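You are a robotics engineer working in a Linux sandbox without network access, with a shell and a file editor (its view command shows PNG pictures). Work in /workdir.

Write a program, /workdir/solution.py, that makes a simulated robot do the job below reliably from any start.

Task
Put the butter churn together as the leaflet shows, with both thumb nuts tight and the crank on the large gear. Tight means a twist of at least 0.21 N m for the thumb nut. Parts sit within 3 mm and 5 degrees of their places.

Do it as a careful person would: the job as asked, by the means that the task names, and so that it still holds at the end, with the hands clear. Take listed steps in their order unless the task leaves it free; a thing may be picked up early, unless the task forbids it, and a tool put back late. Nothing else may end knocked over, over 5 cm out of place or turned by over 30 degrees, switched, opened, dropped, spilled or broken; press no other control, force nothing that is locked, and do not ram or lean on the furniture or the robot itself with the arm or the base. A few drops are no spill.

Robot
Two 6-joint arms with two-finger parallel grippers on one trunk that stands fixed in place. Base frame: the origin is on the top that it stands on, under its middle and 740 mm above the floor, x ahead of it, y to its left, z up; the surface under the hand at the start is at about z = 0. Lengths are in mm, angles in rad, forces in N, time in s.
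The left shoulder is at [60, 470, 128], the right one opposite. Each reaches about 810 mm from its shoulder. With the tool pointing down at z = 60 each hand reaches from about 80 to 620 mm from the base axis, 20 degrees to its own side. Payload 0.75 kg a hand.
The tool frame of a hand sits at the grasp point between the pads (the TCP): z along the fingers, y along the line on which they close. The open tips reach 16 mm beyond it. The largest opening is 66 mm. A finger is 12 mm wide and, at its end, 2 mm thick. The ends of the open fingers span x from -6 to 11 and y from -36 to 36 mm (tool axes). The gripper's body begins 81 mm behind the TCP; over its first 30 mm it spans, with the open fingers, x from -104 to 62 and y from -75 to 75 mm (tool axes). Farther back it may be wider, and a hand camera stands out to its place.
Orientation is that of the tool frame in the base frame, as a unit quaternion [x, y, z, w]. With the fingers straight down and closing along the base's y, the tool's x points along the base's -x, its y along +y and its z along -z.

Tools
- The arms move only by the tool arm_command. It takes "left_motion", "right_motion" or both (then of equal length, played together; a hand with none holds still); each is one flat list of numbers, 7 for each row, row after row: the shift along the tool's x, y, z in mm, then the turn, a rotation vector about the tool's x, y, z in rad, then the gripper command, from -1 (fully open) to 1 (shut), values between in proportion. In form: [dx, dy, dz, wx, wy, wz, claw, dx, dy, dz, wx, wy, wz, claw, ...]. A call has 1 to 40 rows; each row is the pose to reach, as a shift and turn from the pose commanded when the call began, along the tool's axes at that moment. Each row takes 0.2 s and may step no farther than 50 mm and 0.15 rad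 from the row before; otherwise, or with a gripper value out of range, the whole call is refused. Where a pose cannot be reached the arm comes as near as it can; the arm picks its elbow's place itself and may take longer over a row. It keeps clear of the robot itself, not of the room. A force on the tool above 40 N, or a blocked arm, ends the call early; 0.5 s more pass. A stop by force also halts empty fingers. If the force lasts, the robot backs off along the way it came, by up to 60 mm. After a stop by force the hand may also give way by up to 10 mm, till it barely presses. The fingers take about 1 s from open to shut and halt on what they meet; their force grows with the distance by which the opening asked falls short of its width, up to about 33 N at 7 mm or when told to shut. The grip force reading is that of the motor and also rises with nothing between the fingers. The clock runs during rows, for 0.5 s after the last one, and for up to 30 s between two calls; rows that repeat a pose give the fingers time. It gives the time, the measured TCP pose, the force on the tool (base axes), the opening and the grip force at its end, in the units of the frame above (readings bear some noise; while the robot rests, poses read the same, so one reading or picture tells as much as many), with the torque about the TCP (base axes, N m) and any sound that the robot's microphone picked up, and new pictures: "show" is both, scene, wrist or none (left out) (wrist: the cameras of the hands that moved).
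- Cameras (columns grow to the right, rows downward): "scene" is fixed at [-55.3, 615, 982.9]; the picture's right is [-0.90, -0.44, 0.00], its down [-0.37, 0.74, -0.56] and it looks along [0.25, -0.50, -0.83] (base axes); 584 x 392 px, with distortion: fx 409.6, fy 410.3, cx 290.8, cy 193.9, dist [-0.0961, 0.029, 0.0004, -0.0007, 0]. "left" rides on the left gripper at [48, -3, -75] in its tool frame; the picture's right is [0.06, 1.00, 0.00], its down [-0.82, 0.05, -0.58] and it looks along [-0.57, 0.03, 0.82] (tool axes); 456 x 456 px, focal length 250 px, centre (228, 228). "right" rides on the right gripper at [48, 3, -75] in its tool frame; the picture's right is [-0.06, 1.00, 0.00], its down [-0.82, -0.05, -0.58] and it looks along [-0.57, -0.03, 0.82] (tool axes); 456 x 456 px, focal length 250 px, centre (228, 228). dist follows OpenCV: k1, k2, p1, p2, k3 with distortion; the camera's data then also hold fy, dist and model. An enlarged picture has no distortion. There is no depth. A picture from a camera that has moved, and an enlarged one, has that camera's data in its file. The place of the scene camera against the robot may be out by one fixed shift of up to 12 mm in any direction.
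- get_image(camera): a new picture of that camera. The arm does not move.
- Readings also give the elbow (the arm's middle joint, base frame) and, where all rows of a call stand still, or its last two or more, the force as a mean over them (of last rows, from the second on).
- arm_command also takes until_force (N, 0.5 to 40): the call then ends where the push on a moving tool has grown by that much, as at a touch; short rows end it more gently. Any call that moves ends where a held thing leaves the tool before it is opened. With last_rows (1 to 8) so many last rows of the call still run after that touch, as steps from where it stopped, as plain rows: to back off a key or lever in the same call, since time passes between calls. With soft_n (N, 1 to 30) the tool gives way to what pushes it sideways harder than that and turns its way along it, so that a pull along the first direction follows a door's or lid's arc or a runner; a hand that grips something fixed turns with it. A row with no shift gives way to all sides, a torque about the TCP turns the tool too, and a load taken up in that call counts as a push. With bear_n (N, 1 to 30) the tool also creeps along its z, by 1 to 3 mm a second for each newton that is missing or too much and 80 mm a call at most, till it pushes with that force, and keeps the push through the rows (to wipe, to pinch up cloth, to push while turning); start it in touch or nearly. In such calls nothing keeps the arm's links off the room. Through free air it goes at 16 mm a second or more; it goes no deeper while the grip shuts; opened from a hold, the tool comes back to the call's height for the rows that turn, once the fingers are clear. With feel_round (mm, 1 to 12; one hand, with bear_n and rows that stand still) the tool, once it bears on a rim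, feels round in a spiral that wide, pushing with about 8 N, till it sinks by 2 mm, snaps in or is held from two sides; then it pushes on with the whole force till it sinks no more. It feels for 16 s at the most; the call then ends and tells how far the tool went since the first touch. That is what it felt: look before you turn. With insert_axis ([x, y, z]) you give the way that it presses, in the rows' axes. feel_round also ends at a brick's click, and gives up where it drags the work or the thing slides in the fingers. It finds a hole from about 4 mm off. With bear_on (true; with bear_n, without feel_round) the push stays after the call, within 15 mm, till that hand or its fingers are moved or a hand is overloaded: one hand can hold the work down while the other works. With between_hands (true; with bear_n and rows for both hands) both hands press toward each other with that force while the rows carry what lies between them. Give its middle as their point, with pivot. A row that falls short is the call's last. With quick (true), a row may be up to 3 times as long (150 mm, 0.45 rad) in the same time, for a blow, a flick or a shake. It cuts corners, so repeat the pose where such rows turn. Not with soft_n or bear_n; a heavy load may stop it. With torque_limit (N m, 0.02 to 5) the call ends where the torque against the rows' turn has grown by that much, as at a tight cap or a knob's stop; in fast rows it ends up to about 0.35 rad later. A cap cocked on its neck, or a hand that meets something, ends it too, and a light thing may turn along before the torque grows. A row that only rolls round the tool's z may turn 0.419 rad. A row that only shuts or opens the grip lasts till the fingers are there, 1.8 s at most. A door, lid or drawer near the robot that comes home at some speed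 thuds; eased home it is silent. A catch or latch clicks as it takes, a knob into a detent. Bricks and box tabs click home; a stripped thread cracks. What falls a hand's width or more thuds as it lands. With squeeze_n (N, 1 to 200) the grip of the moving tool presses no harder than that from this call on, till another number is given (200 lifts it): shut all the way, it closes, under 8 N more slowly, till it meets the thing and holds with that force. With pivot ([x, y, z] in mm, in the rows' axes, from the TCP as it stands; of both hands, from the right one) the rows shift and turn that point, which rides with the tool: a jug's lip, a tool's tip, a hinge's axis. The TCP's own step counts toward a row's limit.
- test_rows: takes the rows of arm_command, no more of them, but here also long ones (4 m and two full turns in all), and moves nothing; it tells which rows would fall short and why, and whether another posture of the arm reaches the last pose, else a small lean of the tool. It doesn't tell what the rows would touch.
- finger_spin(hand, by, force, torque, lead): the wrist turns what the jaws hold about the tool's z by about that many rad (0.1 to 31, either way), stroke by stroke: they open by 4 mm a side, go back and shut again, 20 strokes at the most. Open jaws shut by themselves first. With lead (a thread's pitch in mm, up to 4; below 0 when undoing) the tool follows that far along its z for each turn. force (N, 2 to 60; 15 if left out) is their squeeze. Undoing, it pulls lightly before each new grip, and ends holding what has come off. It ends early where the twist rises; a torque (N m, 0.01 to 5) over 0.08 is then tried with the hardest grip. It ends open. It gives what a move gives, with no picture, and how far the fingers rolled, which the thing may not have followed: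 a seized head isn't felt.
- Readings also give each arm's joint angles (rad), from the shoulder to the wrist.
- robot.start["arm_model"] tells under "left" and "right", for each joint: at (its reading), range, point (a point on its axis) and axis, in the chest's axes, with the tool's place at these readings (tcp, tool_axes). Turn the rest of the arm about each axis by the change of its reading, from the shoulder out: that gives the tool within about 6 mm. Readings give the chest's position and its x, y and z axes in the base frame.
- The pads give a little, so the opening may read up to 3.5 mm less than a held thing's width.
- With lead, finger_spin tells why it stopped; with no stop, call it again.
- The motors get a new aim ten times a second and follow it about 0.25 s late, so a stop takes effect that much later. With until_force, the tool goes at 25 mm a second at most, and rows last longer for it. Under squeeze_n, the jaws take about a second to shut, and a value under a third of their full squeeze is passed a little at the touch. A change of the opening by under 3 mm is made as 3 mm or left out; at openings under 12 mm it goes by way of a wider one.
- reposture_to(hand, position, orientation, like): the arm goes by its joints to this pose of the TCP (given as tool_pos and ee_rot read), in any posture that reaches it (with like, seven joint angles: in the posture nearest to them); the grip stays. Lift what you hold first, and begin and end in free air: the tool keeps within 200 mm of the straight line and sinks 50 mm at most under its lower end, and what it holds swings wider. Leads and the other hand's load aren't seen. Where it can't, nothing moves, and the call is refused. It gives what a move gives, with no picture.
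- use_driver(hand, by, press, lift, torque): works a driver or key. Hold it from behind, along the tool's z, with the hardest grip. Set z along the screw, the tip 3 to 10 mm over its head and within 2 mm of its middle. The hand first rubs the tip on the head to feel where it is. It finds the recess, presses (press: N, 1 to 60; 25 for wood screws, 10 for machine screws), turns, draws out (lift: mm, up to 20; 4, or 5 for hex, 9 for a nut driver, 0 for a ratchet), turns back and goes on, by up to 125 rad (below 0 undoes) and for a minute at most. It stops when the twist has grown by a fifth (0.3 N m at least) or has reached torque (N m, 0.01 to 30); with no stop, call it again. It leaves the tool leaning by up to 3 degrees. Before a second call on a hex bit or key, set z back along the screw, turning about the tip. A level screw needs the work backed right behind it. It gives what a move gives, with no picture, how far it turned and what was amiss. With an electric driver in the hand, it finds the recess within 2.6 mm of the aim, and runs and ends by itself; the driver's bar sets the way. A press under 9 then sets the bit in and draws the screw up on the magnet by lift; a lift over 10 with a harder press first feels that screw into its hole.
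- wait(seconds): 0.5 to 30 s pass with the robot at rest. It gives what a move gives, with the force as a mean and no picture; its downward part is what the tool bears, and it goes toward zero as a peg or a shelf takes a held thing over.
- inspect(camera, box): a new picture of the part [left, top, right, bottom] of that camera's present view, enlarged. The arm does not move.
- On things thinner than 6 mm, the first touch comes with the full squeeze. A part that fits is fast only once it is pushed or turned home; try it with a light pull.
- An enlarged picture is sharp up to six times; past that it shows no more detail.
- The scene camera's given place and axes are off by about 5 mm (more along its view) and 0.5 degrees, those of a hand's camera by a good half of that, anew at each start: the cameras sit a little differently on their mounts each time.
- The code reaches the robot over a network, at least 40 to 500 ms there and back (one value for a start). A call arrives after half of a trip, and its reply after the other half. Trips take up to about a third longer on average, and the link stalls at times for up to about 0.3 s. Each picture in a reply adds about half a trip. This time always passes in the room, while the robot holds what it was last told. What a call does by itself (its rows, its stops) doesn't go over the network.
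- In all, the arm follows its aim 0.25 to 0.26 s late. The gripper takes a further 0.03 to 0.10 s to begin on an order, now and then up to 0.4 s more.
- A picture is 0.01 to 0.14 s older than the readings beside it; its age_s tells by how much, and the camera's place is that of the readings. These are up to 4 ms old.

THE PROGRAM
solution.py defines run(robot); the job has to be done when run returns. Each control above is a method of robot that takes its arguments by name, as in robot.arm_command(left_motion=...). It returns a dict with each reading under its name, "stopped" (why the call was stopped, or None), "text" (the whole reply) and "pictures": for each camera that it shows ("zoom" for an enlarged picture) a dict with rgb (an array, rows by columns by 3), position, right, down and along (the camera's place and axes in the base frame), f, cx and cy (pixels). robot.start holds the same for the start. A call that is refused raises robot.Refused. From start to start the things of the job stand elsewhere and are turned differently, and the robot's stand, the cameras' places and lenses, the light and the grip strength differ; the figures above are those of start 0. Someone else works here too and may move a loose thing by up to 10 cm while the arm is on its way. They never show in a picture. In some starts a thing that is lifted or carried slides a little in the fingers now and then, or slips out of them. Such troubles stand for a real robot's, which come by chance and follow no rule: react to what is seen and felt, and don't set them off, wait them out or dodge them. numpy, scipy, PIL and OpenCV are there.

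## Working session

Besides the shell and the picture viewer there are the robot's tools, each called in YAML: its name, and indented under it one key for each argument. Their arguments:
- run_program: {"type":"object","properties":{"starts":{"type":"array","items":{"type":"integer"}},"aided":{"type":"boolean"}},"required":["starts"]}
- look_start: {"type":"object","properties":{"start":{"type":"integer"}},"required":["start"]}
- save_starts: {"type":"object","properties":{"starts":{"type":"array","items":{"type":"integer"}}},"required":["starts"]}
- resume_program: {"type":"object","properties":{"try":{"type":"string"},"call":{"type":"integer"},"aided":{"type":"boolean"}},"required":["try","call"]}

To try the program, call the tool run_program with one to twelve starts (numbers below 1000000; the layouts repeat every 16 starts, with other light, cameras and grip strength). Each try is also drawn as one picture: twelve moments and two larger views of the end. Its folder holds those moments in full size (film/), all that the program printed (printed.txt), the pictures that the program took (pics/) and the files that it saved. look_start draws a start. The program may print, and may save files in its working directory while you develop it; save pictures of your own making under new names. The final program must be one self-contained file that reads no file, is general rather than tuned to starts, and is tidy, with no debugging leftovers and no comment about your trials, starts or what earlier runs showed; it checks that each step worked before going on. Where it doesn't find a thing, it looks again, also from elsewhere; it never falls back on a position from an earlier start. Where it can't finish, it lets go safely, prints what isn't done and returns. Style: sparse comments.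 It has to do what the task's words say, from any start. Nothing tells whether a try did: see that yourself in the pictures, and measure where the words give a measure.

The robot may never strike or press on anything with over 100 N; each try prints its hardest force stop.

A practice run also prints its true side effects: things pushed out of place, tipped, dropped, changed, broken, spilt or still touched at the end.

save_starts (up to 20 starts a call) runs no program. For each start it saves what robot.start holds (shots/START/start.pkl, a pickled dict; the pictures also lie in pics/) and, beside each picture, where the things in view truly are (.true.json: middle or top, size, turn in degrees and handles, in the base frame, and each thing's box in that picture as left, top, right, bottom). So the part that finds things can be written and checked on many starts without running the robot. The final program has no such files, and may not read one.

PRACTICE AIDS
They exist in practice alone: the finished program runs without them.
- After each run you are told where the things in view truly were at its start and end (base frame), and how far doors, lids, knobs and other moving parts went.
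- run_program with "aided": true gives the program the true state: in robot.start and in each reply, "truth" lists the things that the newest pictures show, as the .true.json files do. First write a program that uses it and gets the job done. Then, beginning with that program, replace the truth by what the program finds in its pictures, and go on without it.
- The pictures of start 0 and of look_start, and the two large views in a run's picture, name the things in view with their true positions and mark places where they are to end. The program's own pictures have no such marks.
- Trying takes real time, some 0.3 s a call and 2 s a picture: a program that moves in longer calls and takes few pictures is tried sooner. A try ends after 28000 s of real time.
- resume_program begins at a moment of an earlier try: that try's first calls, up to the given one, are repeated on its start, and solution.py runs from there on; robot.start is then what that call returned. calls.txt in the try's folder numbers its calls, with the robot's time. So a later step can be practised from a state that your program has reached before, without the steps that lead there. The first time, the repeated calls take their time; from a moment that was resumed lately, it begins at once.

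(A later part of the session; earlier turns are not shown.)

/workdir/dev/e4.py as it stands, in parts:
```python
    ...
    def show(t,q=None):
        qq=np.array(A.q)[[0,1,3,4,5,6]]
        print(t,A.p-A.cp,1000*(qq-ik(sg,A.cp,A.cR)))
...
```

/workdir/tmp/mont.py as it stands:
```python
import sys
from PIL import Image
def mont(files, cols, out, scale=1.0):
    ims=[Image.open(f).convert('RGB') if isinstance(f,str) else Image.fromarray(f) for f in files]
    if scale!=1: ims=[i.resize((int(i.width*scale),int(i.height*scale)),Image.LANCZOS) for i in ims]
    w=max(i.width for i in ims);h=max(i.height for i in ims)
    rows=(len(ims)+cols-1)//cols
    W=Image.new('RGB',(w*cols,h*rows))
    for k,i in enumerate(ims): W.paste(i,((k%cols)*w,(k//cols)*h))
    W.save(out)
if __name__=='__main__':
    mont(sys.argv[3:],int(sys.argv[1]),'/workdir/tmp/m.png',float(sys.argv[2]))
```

```bash
cd /workdir; cat > show.sh <<'E'
#!/bin/bash
# show.sh [run] : filtered log
d=${1:-$(ls -d /workdir/runs/* | tail -1)}; grep -v "see . tray" $d/printed.txt | cut -c1-${W:-200}
E
chmod +x show.sh; ./show.sh | grep -v "see r small\|see r large\|see r nut\|see r crank"; d=$(ls -d runs/* | tail -1); python3 tmp/mont.py 3 0.55 $(ls $d/ov*.jpg | tail -n +4 | head -12)
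```

```text
plan 3.347417126240236 (-63.5 0.0 23.0 | 0.0 0.0 yaw 0.0)
    125 see r stand f250 n87 q0.87 m0.77 [6.45 3.62 3.93] [ 0.49 -0.06 -0.31]
    125 see r lid f250 n315 q0.63 m0.59 [-0.32 -1.06 -1.23] [-0.02  0.09 -0.03]
    126 see r lid f366 n424 q0.58 m0.57 [-0.41 -0.17  0.15] [-0.04  0.12 -0.08]
    129 see r lid f339 n393 q0.72 m0.71 [-1.8   0.14  0.58] [-0.2  -0.07 -0.09]
    136 see r lid f299 n278 q0.94 m0.73 [-1.59 -0.19  1.  ] [-0.08 -0.19 -0.2 ]
  [picked] 136 (429.1 -345.0 56.0 | 0.0 -0.8 yaw 104.5) w 35.3 gf 32.6 F [0.7, 0.3, -6.4] sag [  1. -16.  -8.  -0.   1.   1.] held (438.7 -284.4 33.1 | -0.2 0.5 yaw 81.0)
in hand (-61.5 -0.1 22.4 | -0.3 0.1 yaw -51.0) meant (-63.5 0.0 23.0 | 0.0 0.0 yaw 0.0)
2.0352197003469206 0
  [above] 139 (242.0 21.4 208.1 | -0.2 0.3 yaw -134.8) w 35.3 gf 33.1 F [5.2, 12.9, 1.8] sag [ -0. -20. -13.  -2.   1.   0.] held (303.1 28.2 185.9 | -0.2 -0.2 yaw 6.2)
    140 see r stand f250 n199 q0.98 m0.64 [-0.24 -0.34 -1.14] [-0.12  0.03  0.2 ]
    140 see r lid f250 n272 q0.95 m0.60 [ 0.16 -0.01 -0.1 ] [-0.11  0.12  0.04]
in hand (-61.7 -0.1 22.4 | -0.2 0.3 yaw -104.4)
      141 want [ -1. -43. 133.   1. -89.  -3.] miss [-0.6  5.3 -1.8  0.  -2.6  1.7] e [ -2. -39.  -6.   0.   0.  -4.]
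      142 want [ 1. -4. -0. -0.  4. -1.] miss [-0.5  0.1  5.3 -0.6 -2.8  2.4] e [ -1. -36. -15.  -0.   8.  -5.]
      143 want [ 0. -0. -5.  1.  3. -2.] miss [-0.5 -0.2 -2.4 -0.7  2.   2.5] e [ -0. -28. -16.  -0.   4.  -6.]
    144 see r stand f250 n212 q0.96 m0.61 [ 0.14 -0.26  0.02] [-0.04 -0.05  0.06]
    144 see r lid f250 n272 q0.97 m0.61 [-0.03 -0.02 -0.02] [ 0.02  0.02 -0.02]
  [near] 144 (241.9 20.5 194.5 | -0.2 0.2 yaw -116.7) w 35.3 gf 32.8 F [-0.1, -1.4, -4.0] sag [  0. -22. -13.  -2.   2.  -2.] held (303.3 26.9 172.2 | -0.1 -0.0 yaw 5.9)
== CHECKPOINT lidnear call 144
dasher top [-2.02 -1.1  33.58]
      145 want [ 0.  0.  0.  6. 11.  0.] miss [ 0.3 -0.1 -2.3  1.3 -5.6  0.1] e [ -1. -28. -13.  -1.  11.  -3.]
      146 want [ 0.  0.  0. -2.  7.  0.] miss [ 0.1 -0.1  0.2 -0.3  2.6 -2.2] e [ -1. -28. -13.  -4.   4.  -1.]
      147 want [ 0.  0.  0.  0. -3.  0.] miss [-0.8 -0.3 -5.8  1.1  4.8  0.8] e [  0. -28.  -7.  -4.  -5.  -1.]
      148 want [ 0. 21.  0.  0.  0.  0.] miss [ 0.3 -3.6  9.9 -1.1 -7.9  0.8] e [ -0.  -5. -18.  -2.   8.  -2.]
    148 dip to 31.0 from [-2.12 -1.79 42.06 -0.13] got [-1.69 -1.16 29.62 -0.18] F [1.3, 3.2, 2.2]
engage True
    149 see r stand f250 n209 q0.94 m0.65 [ 0.23 -0.4   0.06] [-0.06 -0.08 -0.03]
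    149 see r lid f250 n272 q0.95 m0.64 [ 0.   -0.04 -0.04] [-0.09  0.02  0.01]
      150 want [ 0.  0.  0. -6. -6. -4.] miss [ 0.1 -0.2  1.2 -1.2 -3.7  2.1] e [ -0. -15. -14.  -3.   2.  -5.]
      151 want [0. 0. 0. 1. 3. 0.] miss [-0.4 -0.4  3.4 -0.3 -5.7 -0.1] e [  0. -15. -17.   1.  11.  -3.]
      152 want [0. 0. 0. 1. 3. 0.] miss [ 1.5  0.6  4.9 -1.3 -3.5  1.7] e [ -1. -15. -19.   2.  11.  -4.]
      153 want [ 0.  0.  0. -2.  0.  0.] miss [-0.8  0.6 -1.3  4.   2.1 -1.2] e [ -0. -16. -14.  -8.   5.  -2.]
      154 want [ 0.  0.  0. -2. -1.  0.] miss [ 0.3 -0.5  0.9  0.2  0.4 -0.1] e [ -1. -15. -15.  -5.   1.  -2.]
      155 want [0. 8. 0. 0. 0. 0.] miss [  0.2   5.6 -10.9  -1.7   6.2  -0.1] e [ -1. -14.  -4.  -2.  -3.  -2.]
    155 dip to 23.0 from [-0.31 -0.26 27.29 -0.1 ] got [ 0.31  0.28 23.23 -0.1 ] F [-5.2, -12.3, -4.7]
engage True
    156 see r stand f250 n213 q0.99 m0.65 [0.06 0.06 0.17] [ 0.02 -0.04 -0.  ]
    156 see r lid f250 n272 q0.96 m0.65 [-0.01 -0.03 -0.08] [-0.01  0.02 -0.01]
  [] 156 (242.3 21.6 178.4 | -0.7 -1.6 yaw 125.8) w 35.3 gf 33.2 F [-5.2, -12.3, -4.7] sag [  0. -22. -13.  -3.   5.  -2.] held (303.4 27.4 155.2 | 0.5 2.0 yaw 6.0)
      157 want [  -2.  -60.  134.    4. -110.   -4.] miss [ -0.6  11.5 -14.7   1.9  12.    0.1] e [ -2. -47.   6.  -2. -11.  -4.]
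    158 see r stand f250 n208 q0.95 m0.66 [-0.15  0.02 -0.2 ] [-0.01 -0.03  0.03]
    158 see r lid f250 n221 q0.97 m0.65 [ 0.05  0.03 -0.06] [-0.08 -0.01  0.04]
16 [ 0.26  0.2  14.17 -0.  ]
  [] 158 (242.2 20.8 169.1 | -0.4 -0.1 yaw 14.0) w 35.3 gf 33.1 F [5.8, 15.1, 1.8] sag [  0. -22. -13.  -3.   5.  -2.] held (303.4 27.3 146.3 | 0.2 0.5 yaw 6.2)
      159 want [  1. -17.  45.  -1. -39.  -0.] miss [-0.8 -0.1  4.9  0.7 -2.4  1.8] e [ -0. -35. -14.  -3.   4.  -5.]
    160 see r stand f250 n215 q0.96 m0.64 [ 0.05 -0.44 -0.04] [-0.02 -0.07 -0.03]
    160 see r dasher f250 n37 q0.70 m0.50 [-0.01  0.2   0.81] [-0.13  0.14 -0.01]
    160 see r lid f250 n216 q0.95 m0.65 [-0.06 -0.02 -0.02] [ 0.1  -0.   -0.01]
10 [-0.03 -0.34  8.42 -0.  ]
  [] 160 (241.9 20.2 163.2 | -0.3 0.4 yaw -112.4) w 35.3 gf 33.1 F [5.7, 15.6, 1.2] sag [  0. -22. -13.  -3.   5.  -2.] held (303.1 26.7 140.6 | 0.1 -0.0 yaw 6.1)
      161 want [  1.  -1.  17.  -2. -16.  -1.] miss [-0.9 -0.3  2.6  2.7 -1.7 -5.6] e [  4. -35. -11.  -8.   3.   2.]
    162 see r stand f250 n221 q0.96 m0.65 [-0.13 -0.2  -0.03] [-0.01 -0.03 -0.03]
    162 see r dasher f250 n43 q0.70 m0.49 [-0.03  0.26  0.63] [-0.27  0.01 -0.01]
    162 see r lid f250 n219 q0.98 m0.65 [ 0.    0.01 -0.02] [ 0.02  0.03 -0.  ]
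4 [-0.07  0.33  3.23  0.01]
  [] 162 (241.8 20.4 158.0 | -0.3 0.4 yaw -107.3) w 35.3 gf 32.9 F [5.1, 13.4, 0.0] sag [  0. -22. -13.  -3.   5.  -2.] held (303.0 27.4 135.4 | 0.2 -0.1 yaw 6.5)
      163 want [  1.  -2.  17.  -3. -16.   6.] miss [-0.2  0.2  0.9  1.6  0.7 -4. ] e [  3. -35. -10.  -6.   1.   4.]
    164 see r stand f250 n225 q0.97 m0.66 [-0.02 -0.5  -0.08] [-0.06 -0.04 -0.01]
    164 see r dasher f250 n61 q0.74 m0.43 [-0.03  0.09  0.15] [-0.1  -0.05  0.01]
    164 see r lid f250 n225 q0.95 m0.64 [-0.01  0.01 -0.02] [ 0.01  0.08 -0.  ]
-1 [-0.28  0.31 -1.5   0.  ]
  [] 164 (241.6 20.4 153.3 | -0.3 0.3 yaw -105.3) w 35.3 gf 33.1 F [5.3, 13.0, 1.4] sag [  0. -22. -13.  -3.   5.  -2.] held (302.8 27.4 130.6 | 0.2 -0.0 yaw 6.4)
  [released] 166 (241.5 20.0 153.5 | -0.4 0.3 yaw -83.1) w 50.4 gf 0.2 F [0.7, 1.4, 0.9] sag [  0. -22. -13.  -3.   5.  -2.] held None
    168 see r stand f250 n258 q0.94 m0.62 [0.25 0.43 0.11] [ 0.08 -0.05  0.01]
    168 see r dasher f250 n40 q0.85 m0.45 [ 0.01 -0.    0.03] [ 0.01  0.02 -0.  ]
    168 see r lid f250 n279 q0.98 m0.66 [-0.16  0.01 -0.65] [-0.08 -0.45 -0.03]
(-0.6 -0.0 130.1 | -0.1 0.1 yaw 0.2)
    171 see r stand f250 n120 q0.92 m0.59 [-0.54 -0.1  -0.08] [-0.03  0.06 -0.03]
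    171 see r dasher f250 n63 q0.67 m0.31 [ 0.13 -0.16 -0.23] [0.05 0.07 0.04]
    171 see r lid f250 n299 q0.99 m0.74 [ 0.02  0.1  -0.18] [-0.12  0.   -0.01]
    172 see r lid f467 n497 q0.95 m0.78 [-0.06 -0.02  0.12] [-0.01 -0.02 -0.04]
(-0.6 0.0 130.0 | -0.2 0.2 yaw 0.2) (-2.3 -0.3 21.5 | 0.2 0.0 yaw -0.1)
== CHECKPOINT lid call 172
```

View /workdir/tmp/m.png

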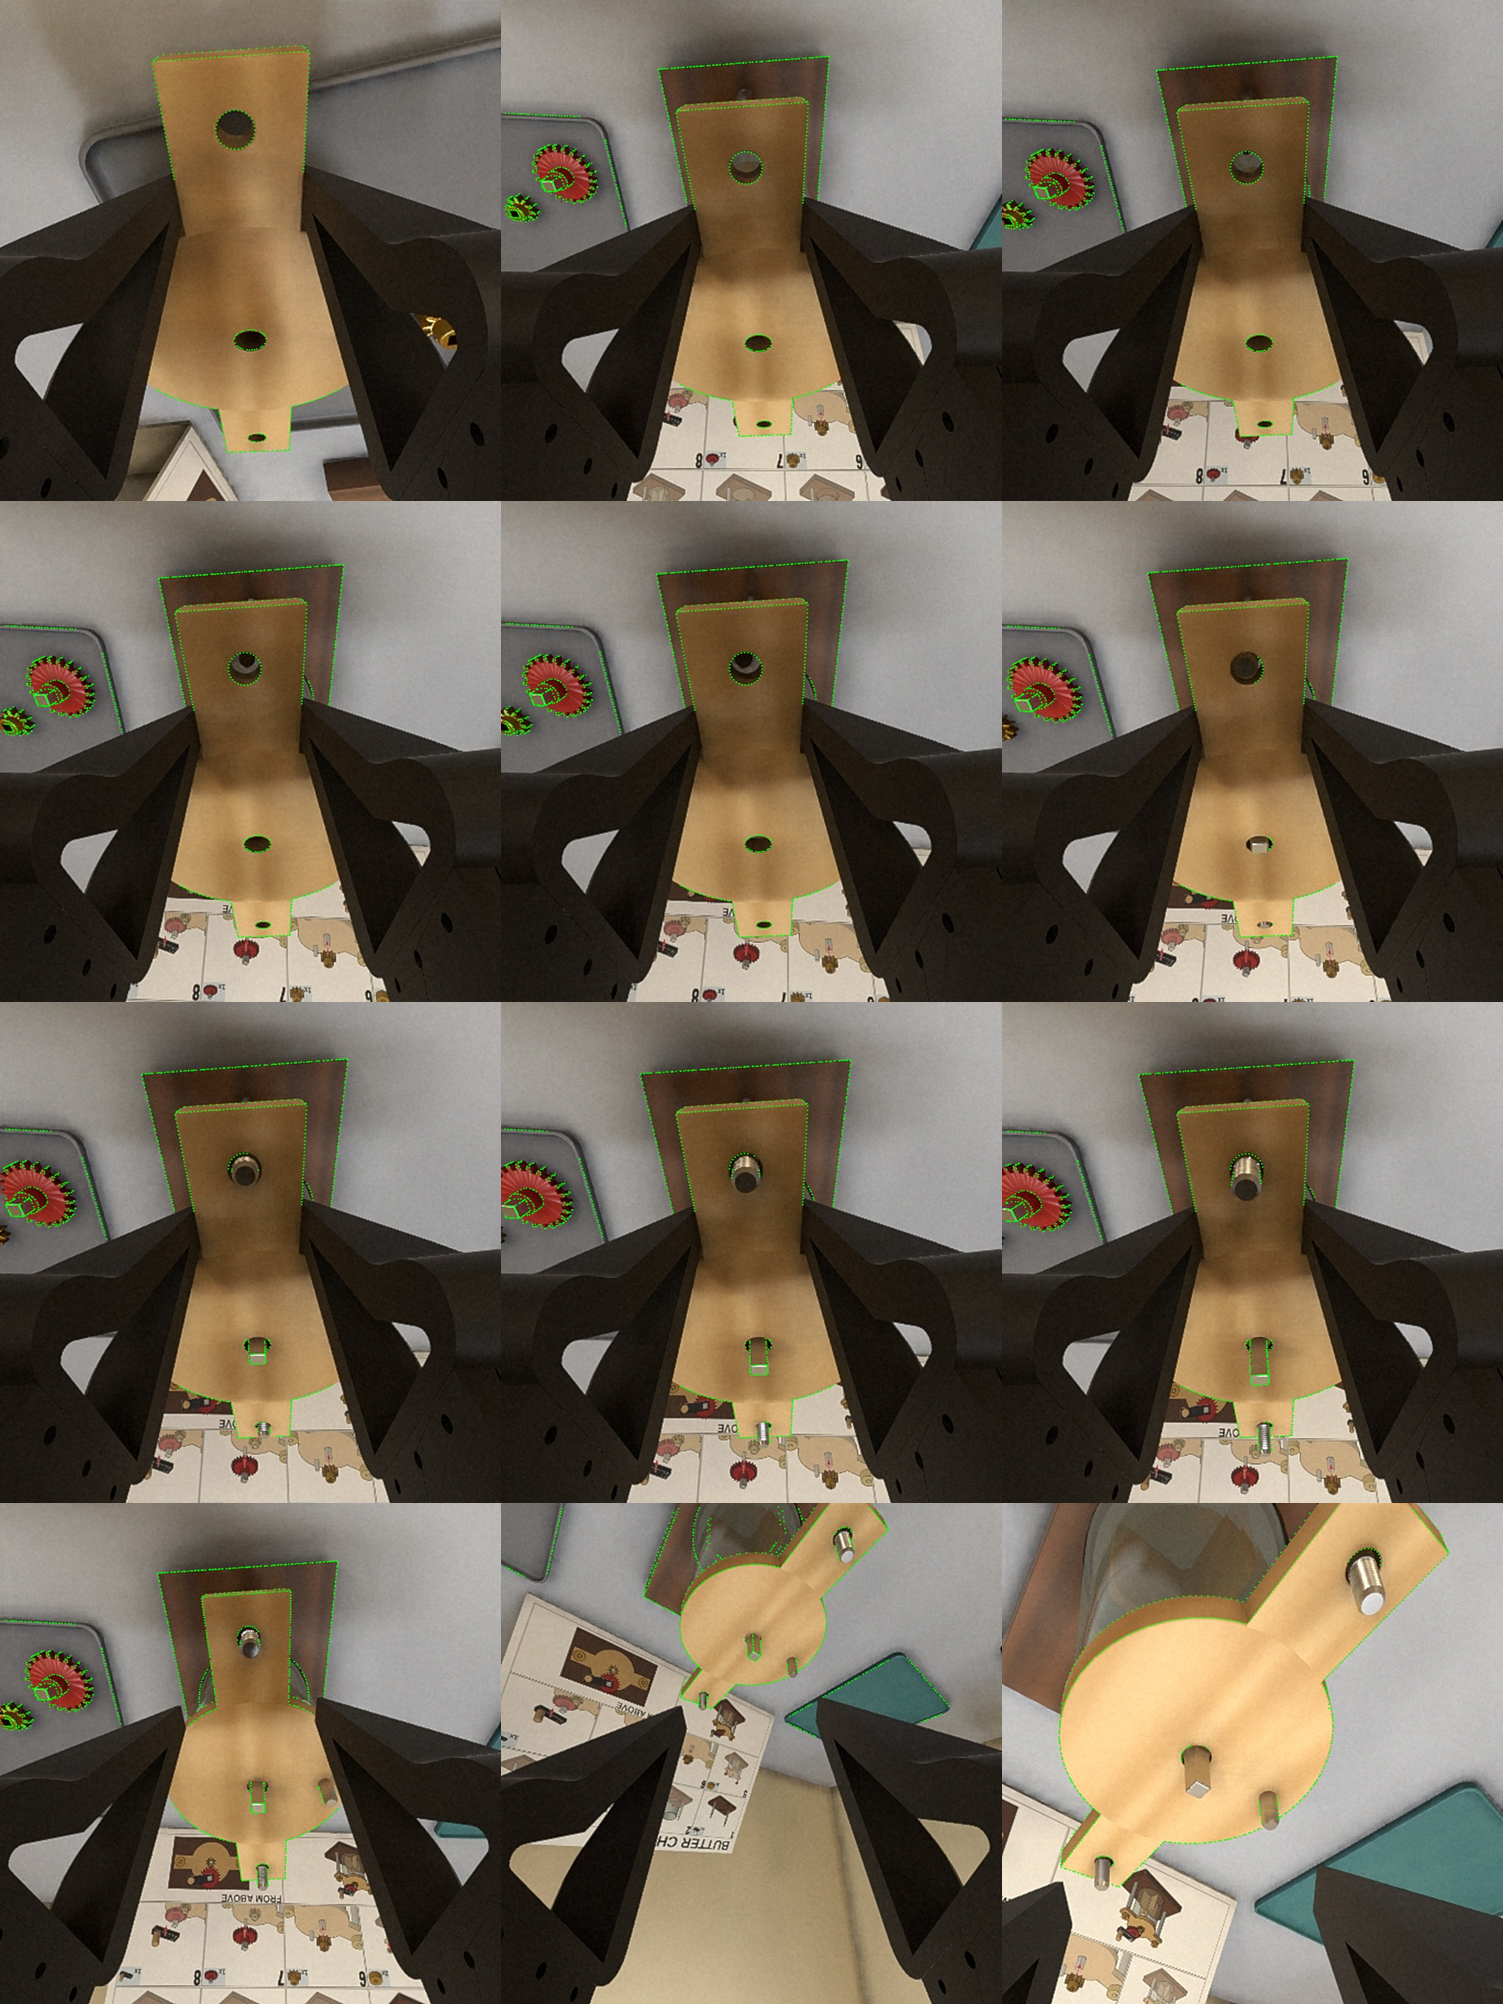

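```bash
cd /workdir && ls -la . src dev && wc -l src/* dev/*.py && cat src/a_geometry.py
```

```text
.:
total 104
drwxr-xr-x  9 agent agent  4096 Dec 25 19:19 .
drwxr-xr-x 22 root  root   4096 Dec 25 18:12 ..
drwxr-xr-x  2 agent agent  4096 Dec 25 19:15 dev
-rwxr-xr-x  1 agent agent   170 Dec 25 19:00 mk.sh
drwxr-xr-x  2 agent agent  4096 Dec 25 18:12 pics
drwxr-xr-x 15 agent agent  4096 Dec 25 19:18 runs
drwxr-xr-x 38 agent agent  4096 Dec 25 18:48 shots
-rwxr-xr-x  1 agent agent   143 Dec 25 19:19 show.sh
-rw-r--r--  1 agent agent 56919 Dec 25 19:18 solution.py
drwxr-xr-x  2 agent agent  4096 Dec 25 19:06 src
drwxr-xr-x  3 agent agent  4096 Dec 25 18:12 start0
drwxr-xr-x  2 agent agent  4096 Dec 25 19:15 tmp

dev:
total 128
drwxr-xr-x 2 agent agent  4096 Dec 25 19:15 .
drwxr-xr-x 9 agent agent  4096 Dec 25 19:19 ..
-rw-r--r-- 1 agent agent 49793 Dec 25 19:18 core.py
-rw-r--r-- 1 agent agent  1641 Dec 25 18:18 e1.py
-rw-r--r-- 1 agent agent  1440 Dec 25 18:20 e2.py
-rw-r--r-- 1 agent agent  2293 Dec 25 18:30 e3.py
-rw-r--r-- 1 agent agent  1903 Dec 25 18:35 e4.py
-rw-r--r-- 1 agent agent   895 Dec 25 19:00 e5.py
-rw-r--r-- 1 agent agent  1397 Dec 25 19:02 e6.py
-rw-r--r-- 1 agent agent  1690 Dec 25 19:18 e7.py
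-rw-r--r-- 1 agent agent   824 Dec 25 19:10 e8.py
-rw-r--r-- 1 agent agent   886 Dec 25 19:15 e9.py
-rw-r--r-- 1 agent agent  1992 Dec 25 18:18 exp0.py
-rw-r--r-- 1 agent agent  4470 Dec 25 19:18 hooks.py
-rw-r--r-- 1 agent agent   463 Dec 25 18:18 log.py
-rw-r--r-- 1 agent agent 12243 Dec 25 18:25 off.py
-rw-r--r-- 1 agent agent   966 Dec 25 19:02 survey0.py

src:
total 72
drwxr-xr-x 2 agent agent  4096 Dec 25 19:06 .
drwxr-xr-x 9 agent agent  4096 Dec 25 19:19 ..
-rw-r--r-- 1 agent agent 11620 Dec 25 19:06 a_geometry.py
-rw-r--r-- 1 agent agent  7695 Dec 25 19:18 b_belief.py
-rw-r--r-- 1 agent agent  8771 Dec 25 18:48 c_vision.py
-rw-r--r-- 1 agent agent  5953 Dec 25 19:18 d_arm.py
-rw-r--r-- 1 agent agent  4854 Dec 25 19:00 e_room.py
-rw-r--r-- 1 agent agent  4628 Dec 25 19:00 f_bench.py
-rw-r--r-- 1 agent agent  6272 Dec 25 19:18 h_handling.py
   310 src/a_geometry.py
   187 src/b_belief.py
   168 src/c_vision.py
   120 src/d_arm.py
    97 src/e_room.py
   102 src/f_bench.py
   140 src/h_handling.py
  1124 dev/core.py
    29 dev/e1.py
    26 dev/e2.py
    47 dev/e3.py
    41 dev/e4.py
    17 dev/e5.py
    18 dev/e6.py
    24 dev/e7.py
    17 dev/e8.py
    16 dev/e9.py
    37 dev/exp0.py
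    81 dev/hooks.py
    13 dev/log.py
   197 dev/off.py
    17 dev/survey0.py
  2828 total
"""Assemble the butter churn: jar, dasher, lid, thumb nuts, small gear, large gear, crank.

Lengths are in mm and angles in rad. Poses are 4x4 matrices; twists are (shift, turn).
"""
import cv2
import numpy as np
from scipy.spatial import ConvexHull
from scipy.spatial.transform import Rotation

PI = np.pi
DEG = PI / 180
norm = np.linalg.norm


class Trouble(Exception):
    """A step did not work out."""


# ---------------------------------------------------------------- geometry

def turn(vector):
    return cv2.Rodrigues(np.array(vector, float))[0]


def turn_of(R):
    return Rotation.from_matrix(R).as_rotvec()


def rot_y(a):
    c, s = np.cos(a), np.sin(a)
    return np.array([[c, 0, s], [0, 1, 0], [-s, 0, c]])


def rot_z(a):
    c, s = np.cos(a), np.sin(a)
    return np.array([[c, -s, 0], [s, c, 0], [0, 0, 1]])


def pose(p=(0, 0, 0), R=None):
    T = np.eye(4)
    T[:3, 3] = p
    if R is not None:
        T[:3, :3] = R
    return T


def flat(x, y, z, yaw=0.0):
    return pose((x, y, z), rot_z(yaw))


def inv(T):
    return pose(-T[:3, :3].T @ T[:3, 3], T[:3, :3].T)


def apply(T, points):
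    return np.asarray(points, float) @ T[:3, :3].T + T[:3, 3]


def raised(T, dz):
    return pose((0, 0, dz)) @ T


def step(twist):
    return pose(twist[:3], turn(twist[3:]))


def step_of(T):
    return np.r_[T[:3, 3], turn_of(T[:3, :3])]


def adjoint(T):
    R = T[:3, :3]
    return np.block([[R, np.cross(T[:3, 3], R.T).T], [np.zeros((3, 3)), R]])


def yaw_of(T):
    return np.arctan2(T[1, 0] - T[0, 1], T[0, 0] + T[1, 1])


def tilt_of(T):
    return np.arccos(np.clip(T[2, 2], -1, 1))


def wrap(a, period=2 * PI):
    return (a + period / 2) % period - period / 2


def pointing(yaw, lean=0.0):
    """Fingers down with the camera looking toward yaw; lean swings the tips that way."""
    return rot_z(yaw) @ rot_y(PI - lean)


def spread(shift, height, tilt, yaw):
    """Standard deviations of a pose, the angles given in degrees."""
    return np.array([shift, shift, height, tilt * DEG, tilt * DEG, yaw * DEG])


# ---------------------------------------------------------------- shapes

def line(a, b):
    """Rows of (point, tangent), about one for each mm."""
    a, b = np.array(a, float), np.array(b, float)
    n = max(1, round(norm(b - a)))
    t = (np.arange(n)[:, None] + 0.5) / n
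    return np.hstack([a + t * (b - a), np.tile((b - a) / norm(b - a), (n, 1))])


def arc(x, y, z, r, start=0.0, end=2 * PI):
    n = round(r * (end - start))
    a = start + (end - start) * (np.arange(n) + 0.5) / n
    return np.c_[x + r * np.cos(a), y + r * np.sin(a), z + 0 * a, -np.sin(a), np.cos(a), 0 * a]


def outline(corners, z):
    return np.vstack([line((*corners[i - 1], z), (*corners[i], z)) for i in range(len(corners))])


def uprights(corners, low, high):
    return np.vstack([line((*c, low), (*c, high)) for c in corners])


def rect(hx, hy, x=0.0):
    return [(x - hx, -hy), (x + hx, -hy), (x + hx, hy), (x - hx, hy)]


def polygon(r, n=16, x=0.0, y=0.0):
    return [(x + r * np.cos(a), y + r * np.sin(a)) for a in np.arange(n) * 2 * PI / n]


def prism(corners, low, high):
    return np.array([(*c, z) for c in corners for z in (low, high)], float)


def rod(r, low, high, x=0.0, y=0.0):
    return prism(polygon(r, 16, x, y), low, high)


def planes(vertices):
    return np.unique(ConvexHull(vertices).equations.round(5), axis=0)


def blocked(points, eye, solids, margin):
    """Which points are hidden from eye by convex solids, each grown by margin."""
    hidden = np.zeros(len(points), bool)
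    for solid in solids:
        near = points @ solid[:, :3].T + solid[:, 3] - margin
        rate = solid[:, :3] @ eye + solid[:, 3] - margin - near
        t = -near / np.where(abs(rate) < 1e-9, 1e-9, rate)
        hidden |= np.where(rate < 0, t, 0).max(1).clip(0) < np.where(rate >= 0, t, 1).min(1).clip(None, 1)
    return hidden


class Shape:
    """Sharp edges, upright round rods (r, low, high, x, y), convex solids and coloured spots."""

    def __init__(self, edges, rods=(), solids=(), spots=(), colour=None, period=2 * PI, contrast=6.0, bulk=None):
        self.edges, self.rods, self.colour = np.vstack(edges), rods, colour
        self.period, self.contrast = period, contrast
        self.spots = np.array(spots, float).reshape(-1, 3)
        self.solids = [planes(s) for s in solids]
        self.bulk = bulk or list(solids)
        walls = [uprights(polygon(r, max(6, int(r / 2)), x, y), low, high)[::11, :3] for r, low, high, x, y in rods]
        self.points = np.vstack([self.edges[::4, :3], *self.bulk, *walls])
        self.height = self.points[:, 2].max()
        self.radius = norm(self.points[:, :2], axis=1).max()

    def contours(self, eye):
        found = [self.edges]
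        for r, low, high, x, y in self.rods:
            away = np.hypot(eye[0] - x, eye[1] - y)
            if away > 1.2 * r:
                angles = np.arctan2(eye[1] - y, eye[0] - x) + np.arccos(r / away) * np.array([1, -1])
                found.append(uprights([(x + r * np.cos(a), y + r * np.sin(a)) for a in angles], low, high))
        return np.vstack(found)


POST_X, SHOULDER_Z, STUD_Z = 85.1, 137.0, 164.0
BASE_Z, RECESS_Z, JAR_FLOOR, JAR_TOP = 23.0, 16.0, 6.0, 120.0
SPIGOT, LID_TOP, PIN_Y, PIN_TOP = 5.0, 17.0, 40.5, 35.0
TRAY_FLOOR, TRAY_HALF = 4.0, 124.8
DASHER_TOP, HUB_TOP, CRANK_HOLE = 145.0, 22.0, -25.5
SMALL_TEETH, LARGE_TEETH = 10, 22


def disc_spots(r, z, n=8):
    return [(*c, z) for c in polygon(r, n)]


def teeth(count, root, tip, top):
    """Edges and solids of a gear's teeth; one tooth lies along y."""
    flank = np.array([(root, -1.45), (tip - 2.6, -1.35), (tip, -0.4), (tip, 0.4), (tip - 2.6, 1.35), (root, 1.45)])
    edges, solids = [], []
    for a in PI / 2 + np.arange(count) * 2 * PI / count:
        c = flank @ rot_z(a)[:2, :2].T
        edges += [line((*c[i], top), (*c[i + 1], top)) for i in (0, 1, 3, 4)]
        edges.append(uprights(c[2:4], 1, top - 1))
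        solids.append(prism(c, 0, top))
    return edges, solids


def stand_shape():
    base, sides = rect(110, 68), (-POST_X, POST_X)
    return Shape(
        [outline(base, BASE_Z), outline(base, 0)[::2], uprights(base, 0, BASE_Z), arc(0, 0, BASE_Z, 53.4)]
        + [arc(x, 0, SHOULDER_Z, 7.5) for x in sides],
        [r for x in sides for r in ((7.5, BASE_Z + 12, SHOULDER_Z, x, 0), (4, SHOULDER_Z + 2, STUD_Z - 2, x, 0))],
        [prism(base, 0, BASE_Z)] + [s for x in sides for s in (rod(7.5, 0, SHOULDER_Z, x), rod(4, 0, STUD_Z, x))],
        [(x, y, BASE_Z) for x in (-100, -65, 65, 100) for y in (-58, -30, 30, 58)], "brown", PI)


def tray_shape():
    h, c = TRAY_HALF, TRAY_HALF - 18
    edges = [line(*(np.array([(-c, h, 9.5), (c, h, 9.5)]) @ rot_z(k * PI / 2))) for k in range(4)]
    spots = [(x, y, TRAY_FLOOR) for x in np.linspace(-110, 110, 6) for y in np.linspace(-110, 110, 6)]
    rim = [outline(rect(r, r), 11)[::3, :3] for r in (h - 1, h - 4)]
    return Shape(edges, spots=spots, colour="tray", period=PI / 2, bulk=rim)


def jar_shape():
    return Shape([arc(0, 0, JAR_TOP, 52), arc(0, 0, JAR_TOP, 48), arc(0, 0, JAR_FLOOR, 48)],
                 [(52, 5, JAR_TOP - 2, 0, 0)], period=0, contrast=2.5, bulk=[rod(52.5, 0, JAR_TOP)])


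def dasher_shape():
    end, blades = rect(3.75, 3.75), (rect(43.5, 2.4), rect(2.4, 43.5))
    edges = [outline(end, DASHER_TOP), uprights(end, 126, DASHER_TOP - 1), arc(0, 0, 124.5, 5.9)]
    for k in range(4):
        for y in (-2.4, 2.4):
            ends = np.array([(9, y, 58.6), (37, y, 58.6), (43.3, y, 8), (43.3, y, 52)]) @ rot_z(k * PI / 2)
            edges += [line(*ends[:2]), line(*ends[2:])[::2]]
    return Shape(edges, [(5.9, 64, 123, 0, 0)],
                 [prism(end, 0, DASHER_TOP), rod(5.9, 0, 124.5)] + [prism(b, 0, 58.6) for b in blades],
                 disc_spots(18, 57, 4) + disc_spots(32, 57, 4) + disc_spots(5.95, 80) + disc_spots(5.95, 105),
                 "wood", PI / 2)


def lid_shape():
    ears, joint = rect(102, 18), np.arcsin(18 / 56)
    edges = [arc(0, 0, LID_TOP, 6.4), uprights(ears, SPIGOT, LID_TOP)]
    for s in (-1, 1):
        edges.append(arc(s * POST_X, 0, LID_TOP, 5))
        for z, every in ((LID_TOP, 1), (SPIGOT, 2)):
            rim = [arc(0, 0, z, 56, s * PI / 2 - PI / 2 + joint, s * PI / 2 + PI / 2 - joint),
                   line((s * 102, -18, z), (s * 102, 18, z))]
            rim += [line((s * 54, y, z), (s * 102, y, z)) for y in (-18, 18)]
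            edges += [e[::every] for e in rim]
    return Shape(edges, [(4, LID_TOP + 1, PIN_TOP - 2, 0, PIN_Y)],
                 [rod(56, SPIGOT, LID_TOP), prism(ears, SPIGOT, LID_TOP), rod(4, SPIGOT, PIN_TOP, 0, PIN_Y),
                  rod(46, 0, SPIGOT)],
                 disc_spots(25, LID_TOP) + disc_spots(49, LID_TOP, 10)
                 + [(x, y, LID_TOP) for x in (-96, -70, 70, 96) for y in (-12, 12)], "wood")


def nut_shape():
    rim = polygon(14, 12)
    return Shape([outline(rim, 15), outline(rim, 3.5)[::2], arc(0, 0, 15, 4.2)], [(13.8, 4, 14, 0, 0)],
                 [prism(rim, 3.5, 15), rod(7, 0, 3.5)], disc_spots(7, 15) + disc_spots(11.5, 15), "yellow", PI / 6)


def small_gear_shape():
    edges, solids = teeth(SMALL_TEETH, 9.6, 15, 9.2)
    hole = outline(rect(4.45, 4.45), 19)
    return Shape(edges + [hole, hole, arc(0, 0, 18.5, 8.7)], [(8.8, 11, 18, 0, 0)],
                 solids + [rod(8.7, 0, 18.5), rod(9.4, 0, 9.2)], disc_spots(7.3, 19), "yellow", PI,
                 bulk=[rod(15, 0, 9.2), rod(8.8, 0, 19)])


def large_gear_shape():
    edges, solids = teeth(LARGE_TEETH, 25, 30, 9.2)
    end = rect(5.15, 5.15)
    square = [outline(end, 35.6), uprights(end, HUB_TOP + 1, 35)]
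    return Shape(edges + 2 * square + [outline(end, HUB_TOP), arc(0, 0, HUB_TOP - 0.3, 9.4), arc(0, 0, 9.3, 9.5)],
                 [(9.5, 11, HUB_TOP - 1, 0, 0)],
                 solids + [rod(24.5, 0, 9.2), rod(9.4, 0, HUB_TOP - 0.3), prism(end, 0, 35.6)],
                 disc_spots(15, 9.3) + disc_spots(21, 9.3), "red", PI,
                 bulk=[rod(30, 0, 9.2), rod(9.5, 0, HUB_TOP), prism(end, 0, 36)])


def crank_shape():
    bar = rect(36.5, 11)
    return Shape([outline(bar, 11), outline(bar, 0)[::2], uprights(bar, 0, 11),
                  outline(rect(6.25, 6.25, CRANK_HOLE), 11), arc(25.6, 0, 42.3, 8.4)[::2]],
                 [(9, 13, 40, 25.6, 0)], [prism(bar, 0, 11), rod(8.3, 0, 42.3, 25.6), rod(9, 0, 40, 25.6)],
                 [(25.6 + x, y, 44) for x, y in polygon(4.5, 6)], "wood")


SHAPES = {"stand": stand_shape(), "tray": tray_shape(), "jar": jar_shape(), "dasher": dasher_shape(),
          "lid": lid_shape(), "nut": nut_shape(), "small gear": small_gear_shape(),
          "large gear": large_gear_shape(), "crank": crank_shape()}

# One finger, with y measured outward from its pad.
FINGER = np.array([(x, y, 16) for x in (-2.4, 7.4) for y in (0, 1.6)]
                  + [(x, y, -62) for x in (-29, 24) for y in (7, 36)], float)
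KNUCKLE = prism([(-30, 3.3), (36, 3.3), (36, 60), (-30, 60)], -81, -54)
FINGER_EDGES = [((6.2, -0.1, 16), (-1.3, -0.1, 16)), ((-2.45, 0.2, 13), (-16.23, 4.05, -25)),
                ((9.2, 2.7, 13), (12.73, 10.9, -5))]
PALM = [prism(rect(83, 75, -21), -190, -81), prism(rect(24, 26, 50), -105, -68)]


def both_fingers(points, opening):
    return [(np.array(points, float) + (0, opening / 2, 0)) * (1, s, 1) for s in (1, -1)]


def finger_shape(opening):
    edges = [line(*ends) for edge in FINGER_EDGES for ends in both_fingers(edge, opening)]
    return Shape(edges)


def hand_solids(opening):
    return both_fingers(FINGER, opening) + both_fingers(KNUCKLE * (1, 0.72, 1), opening) + PALM
```

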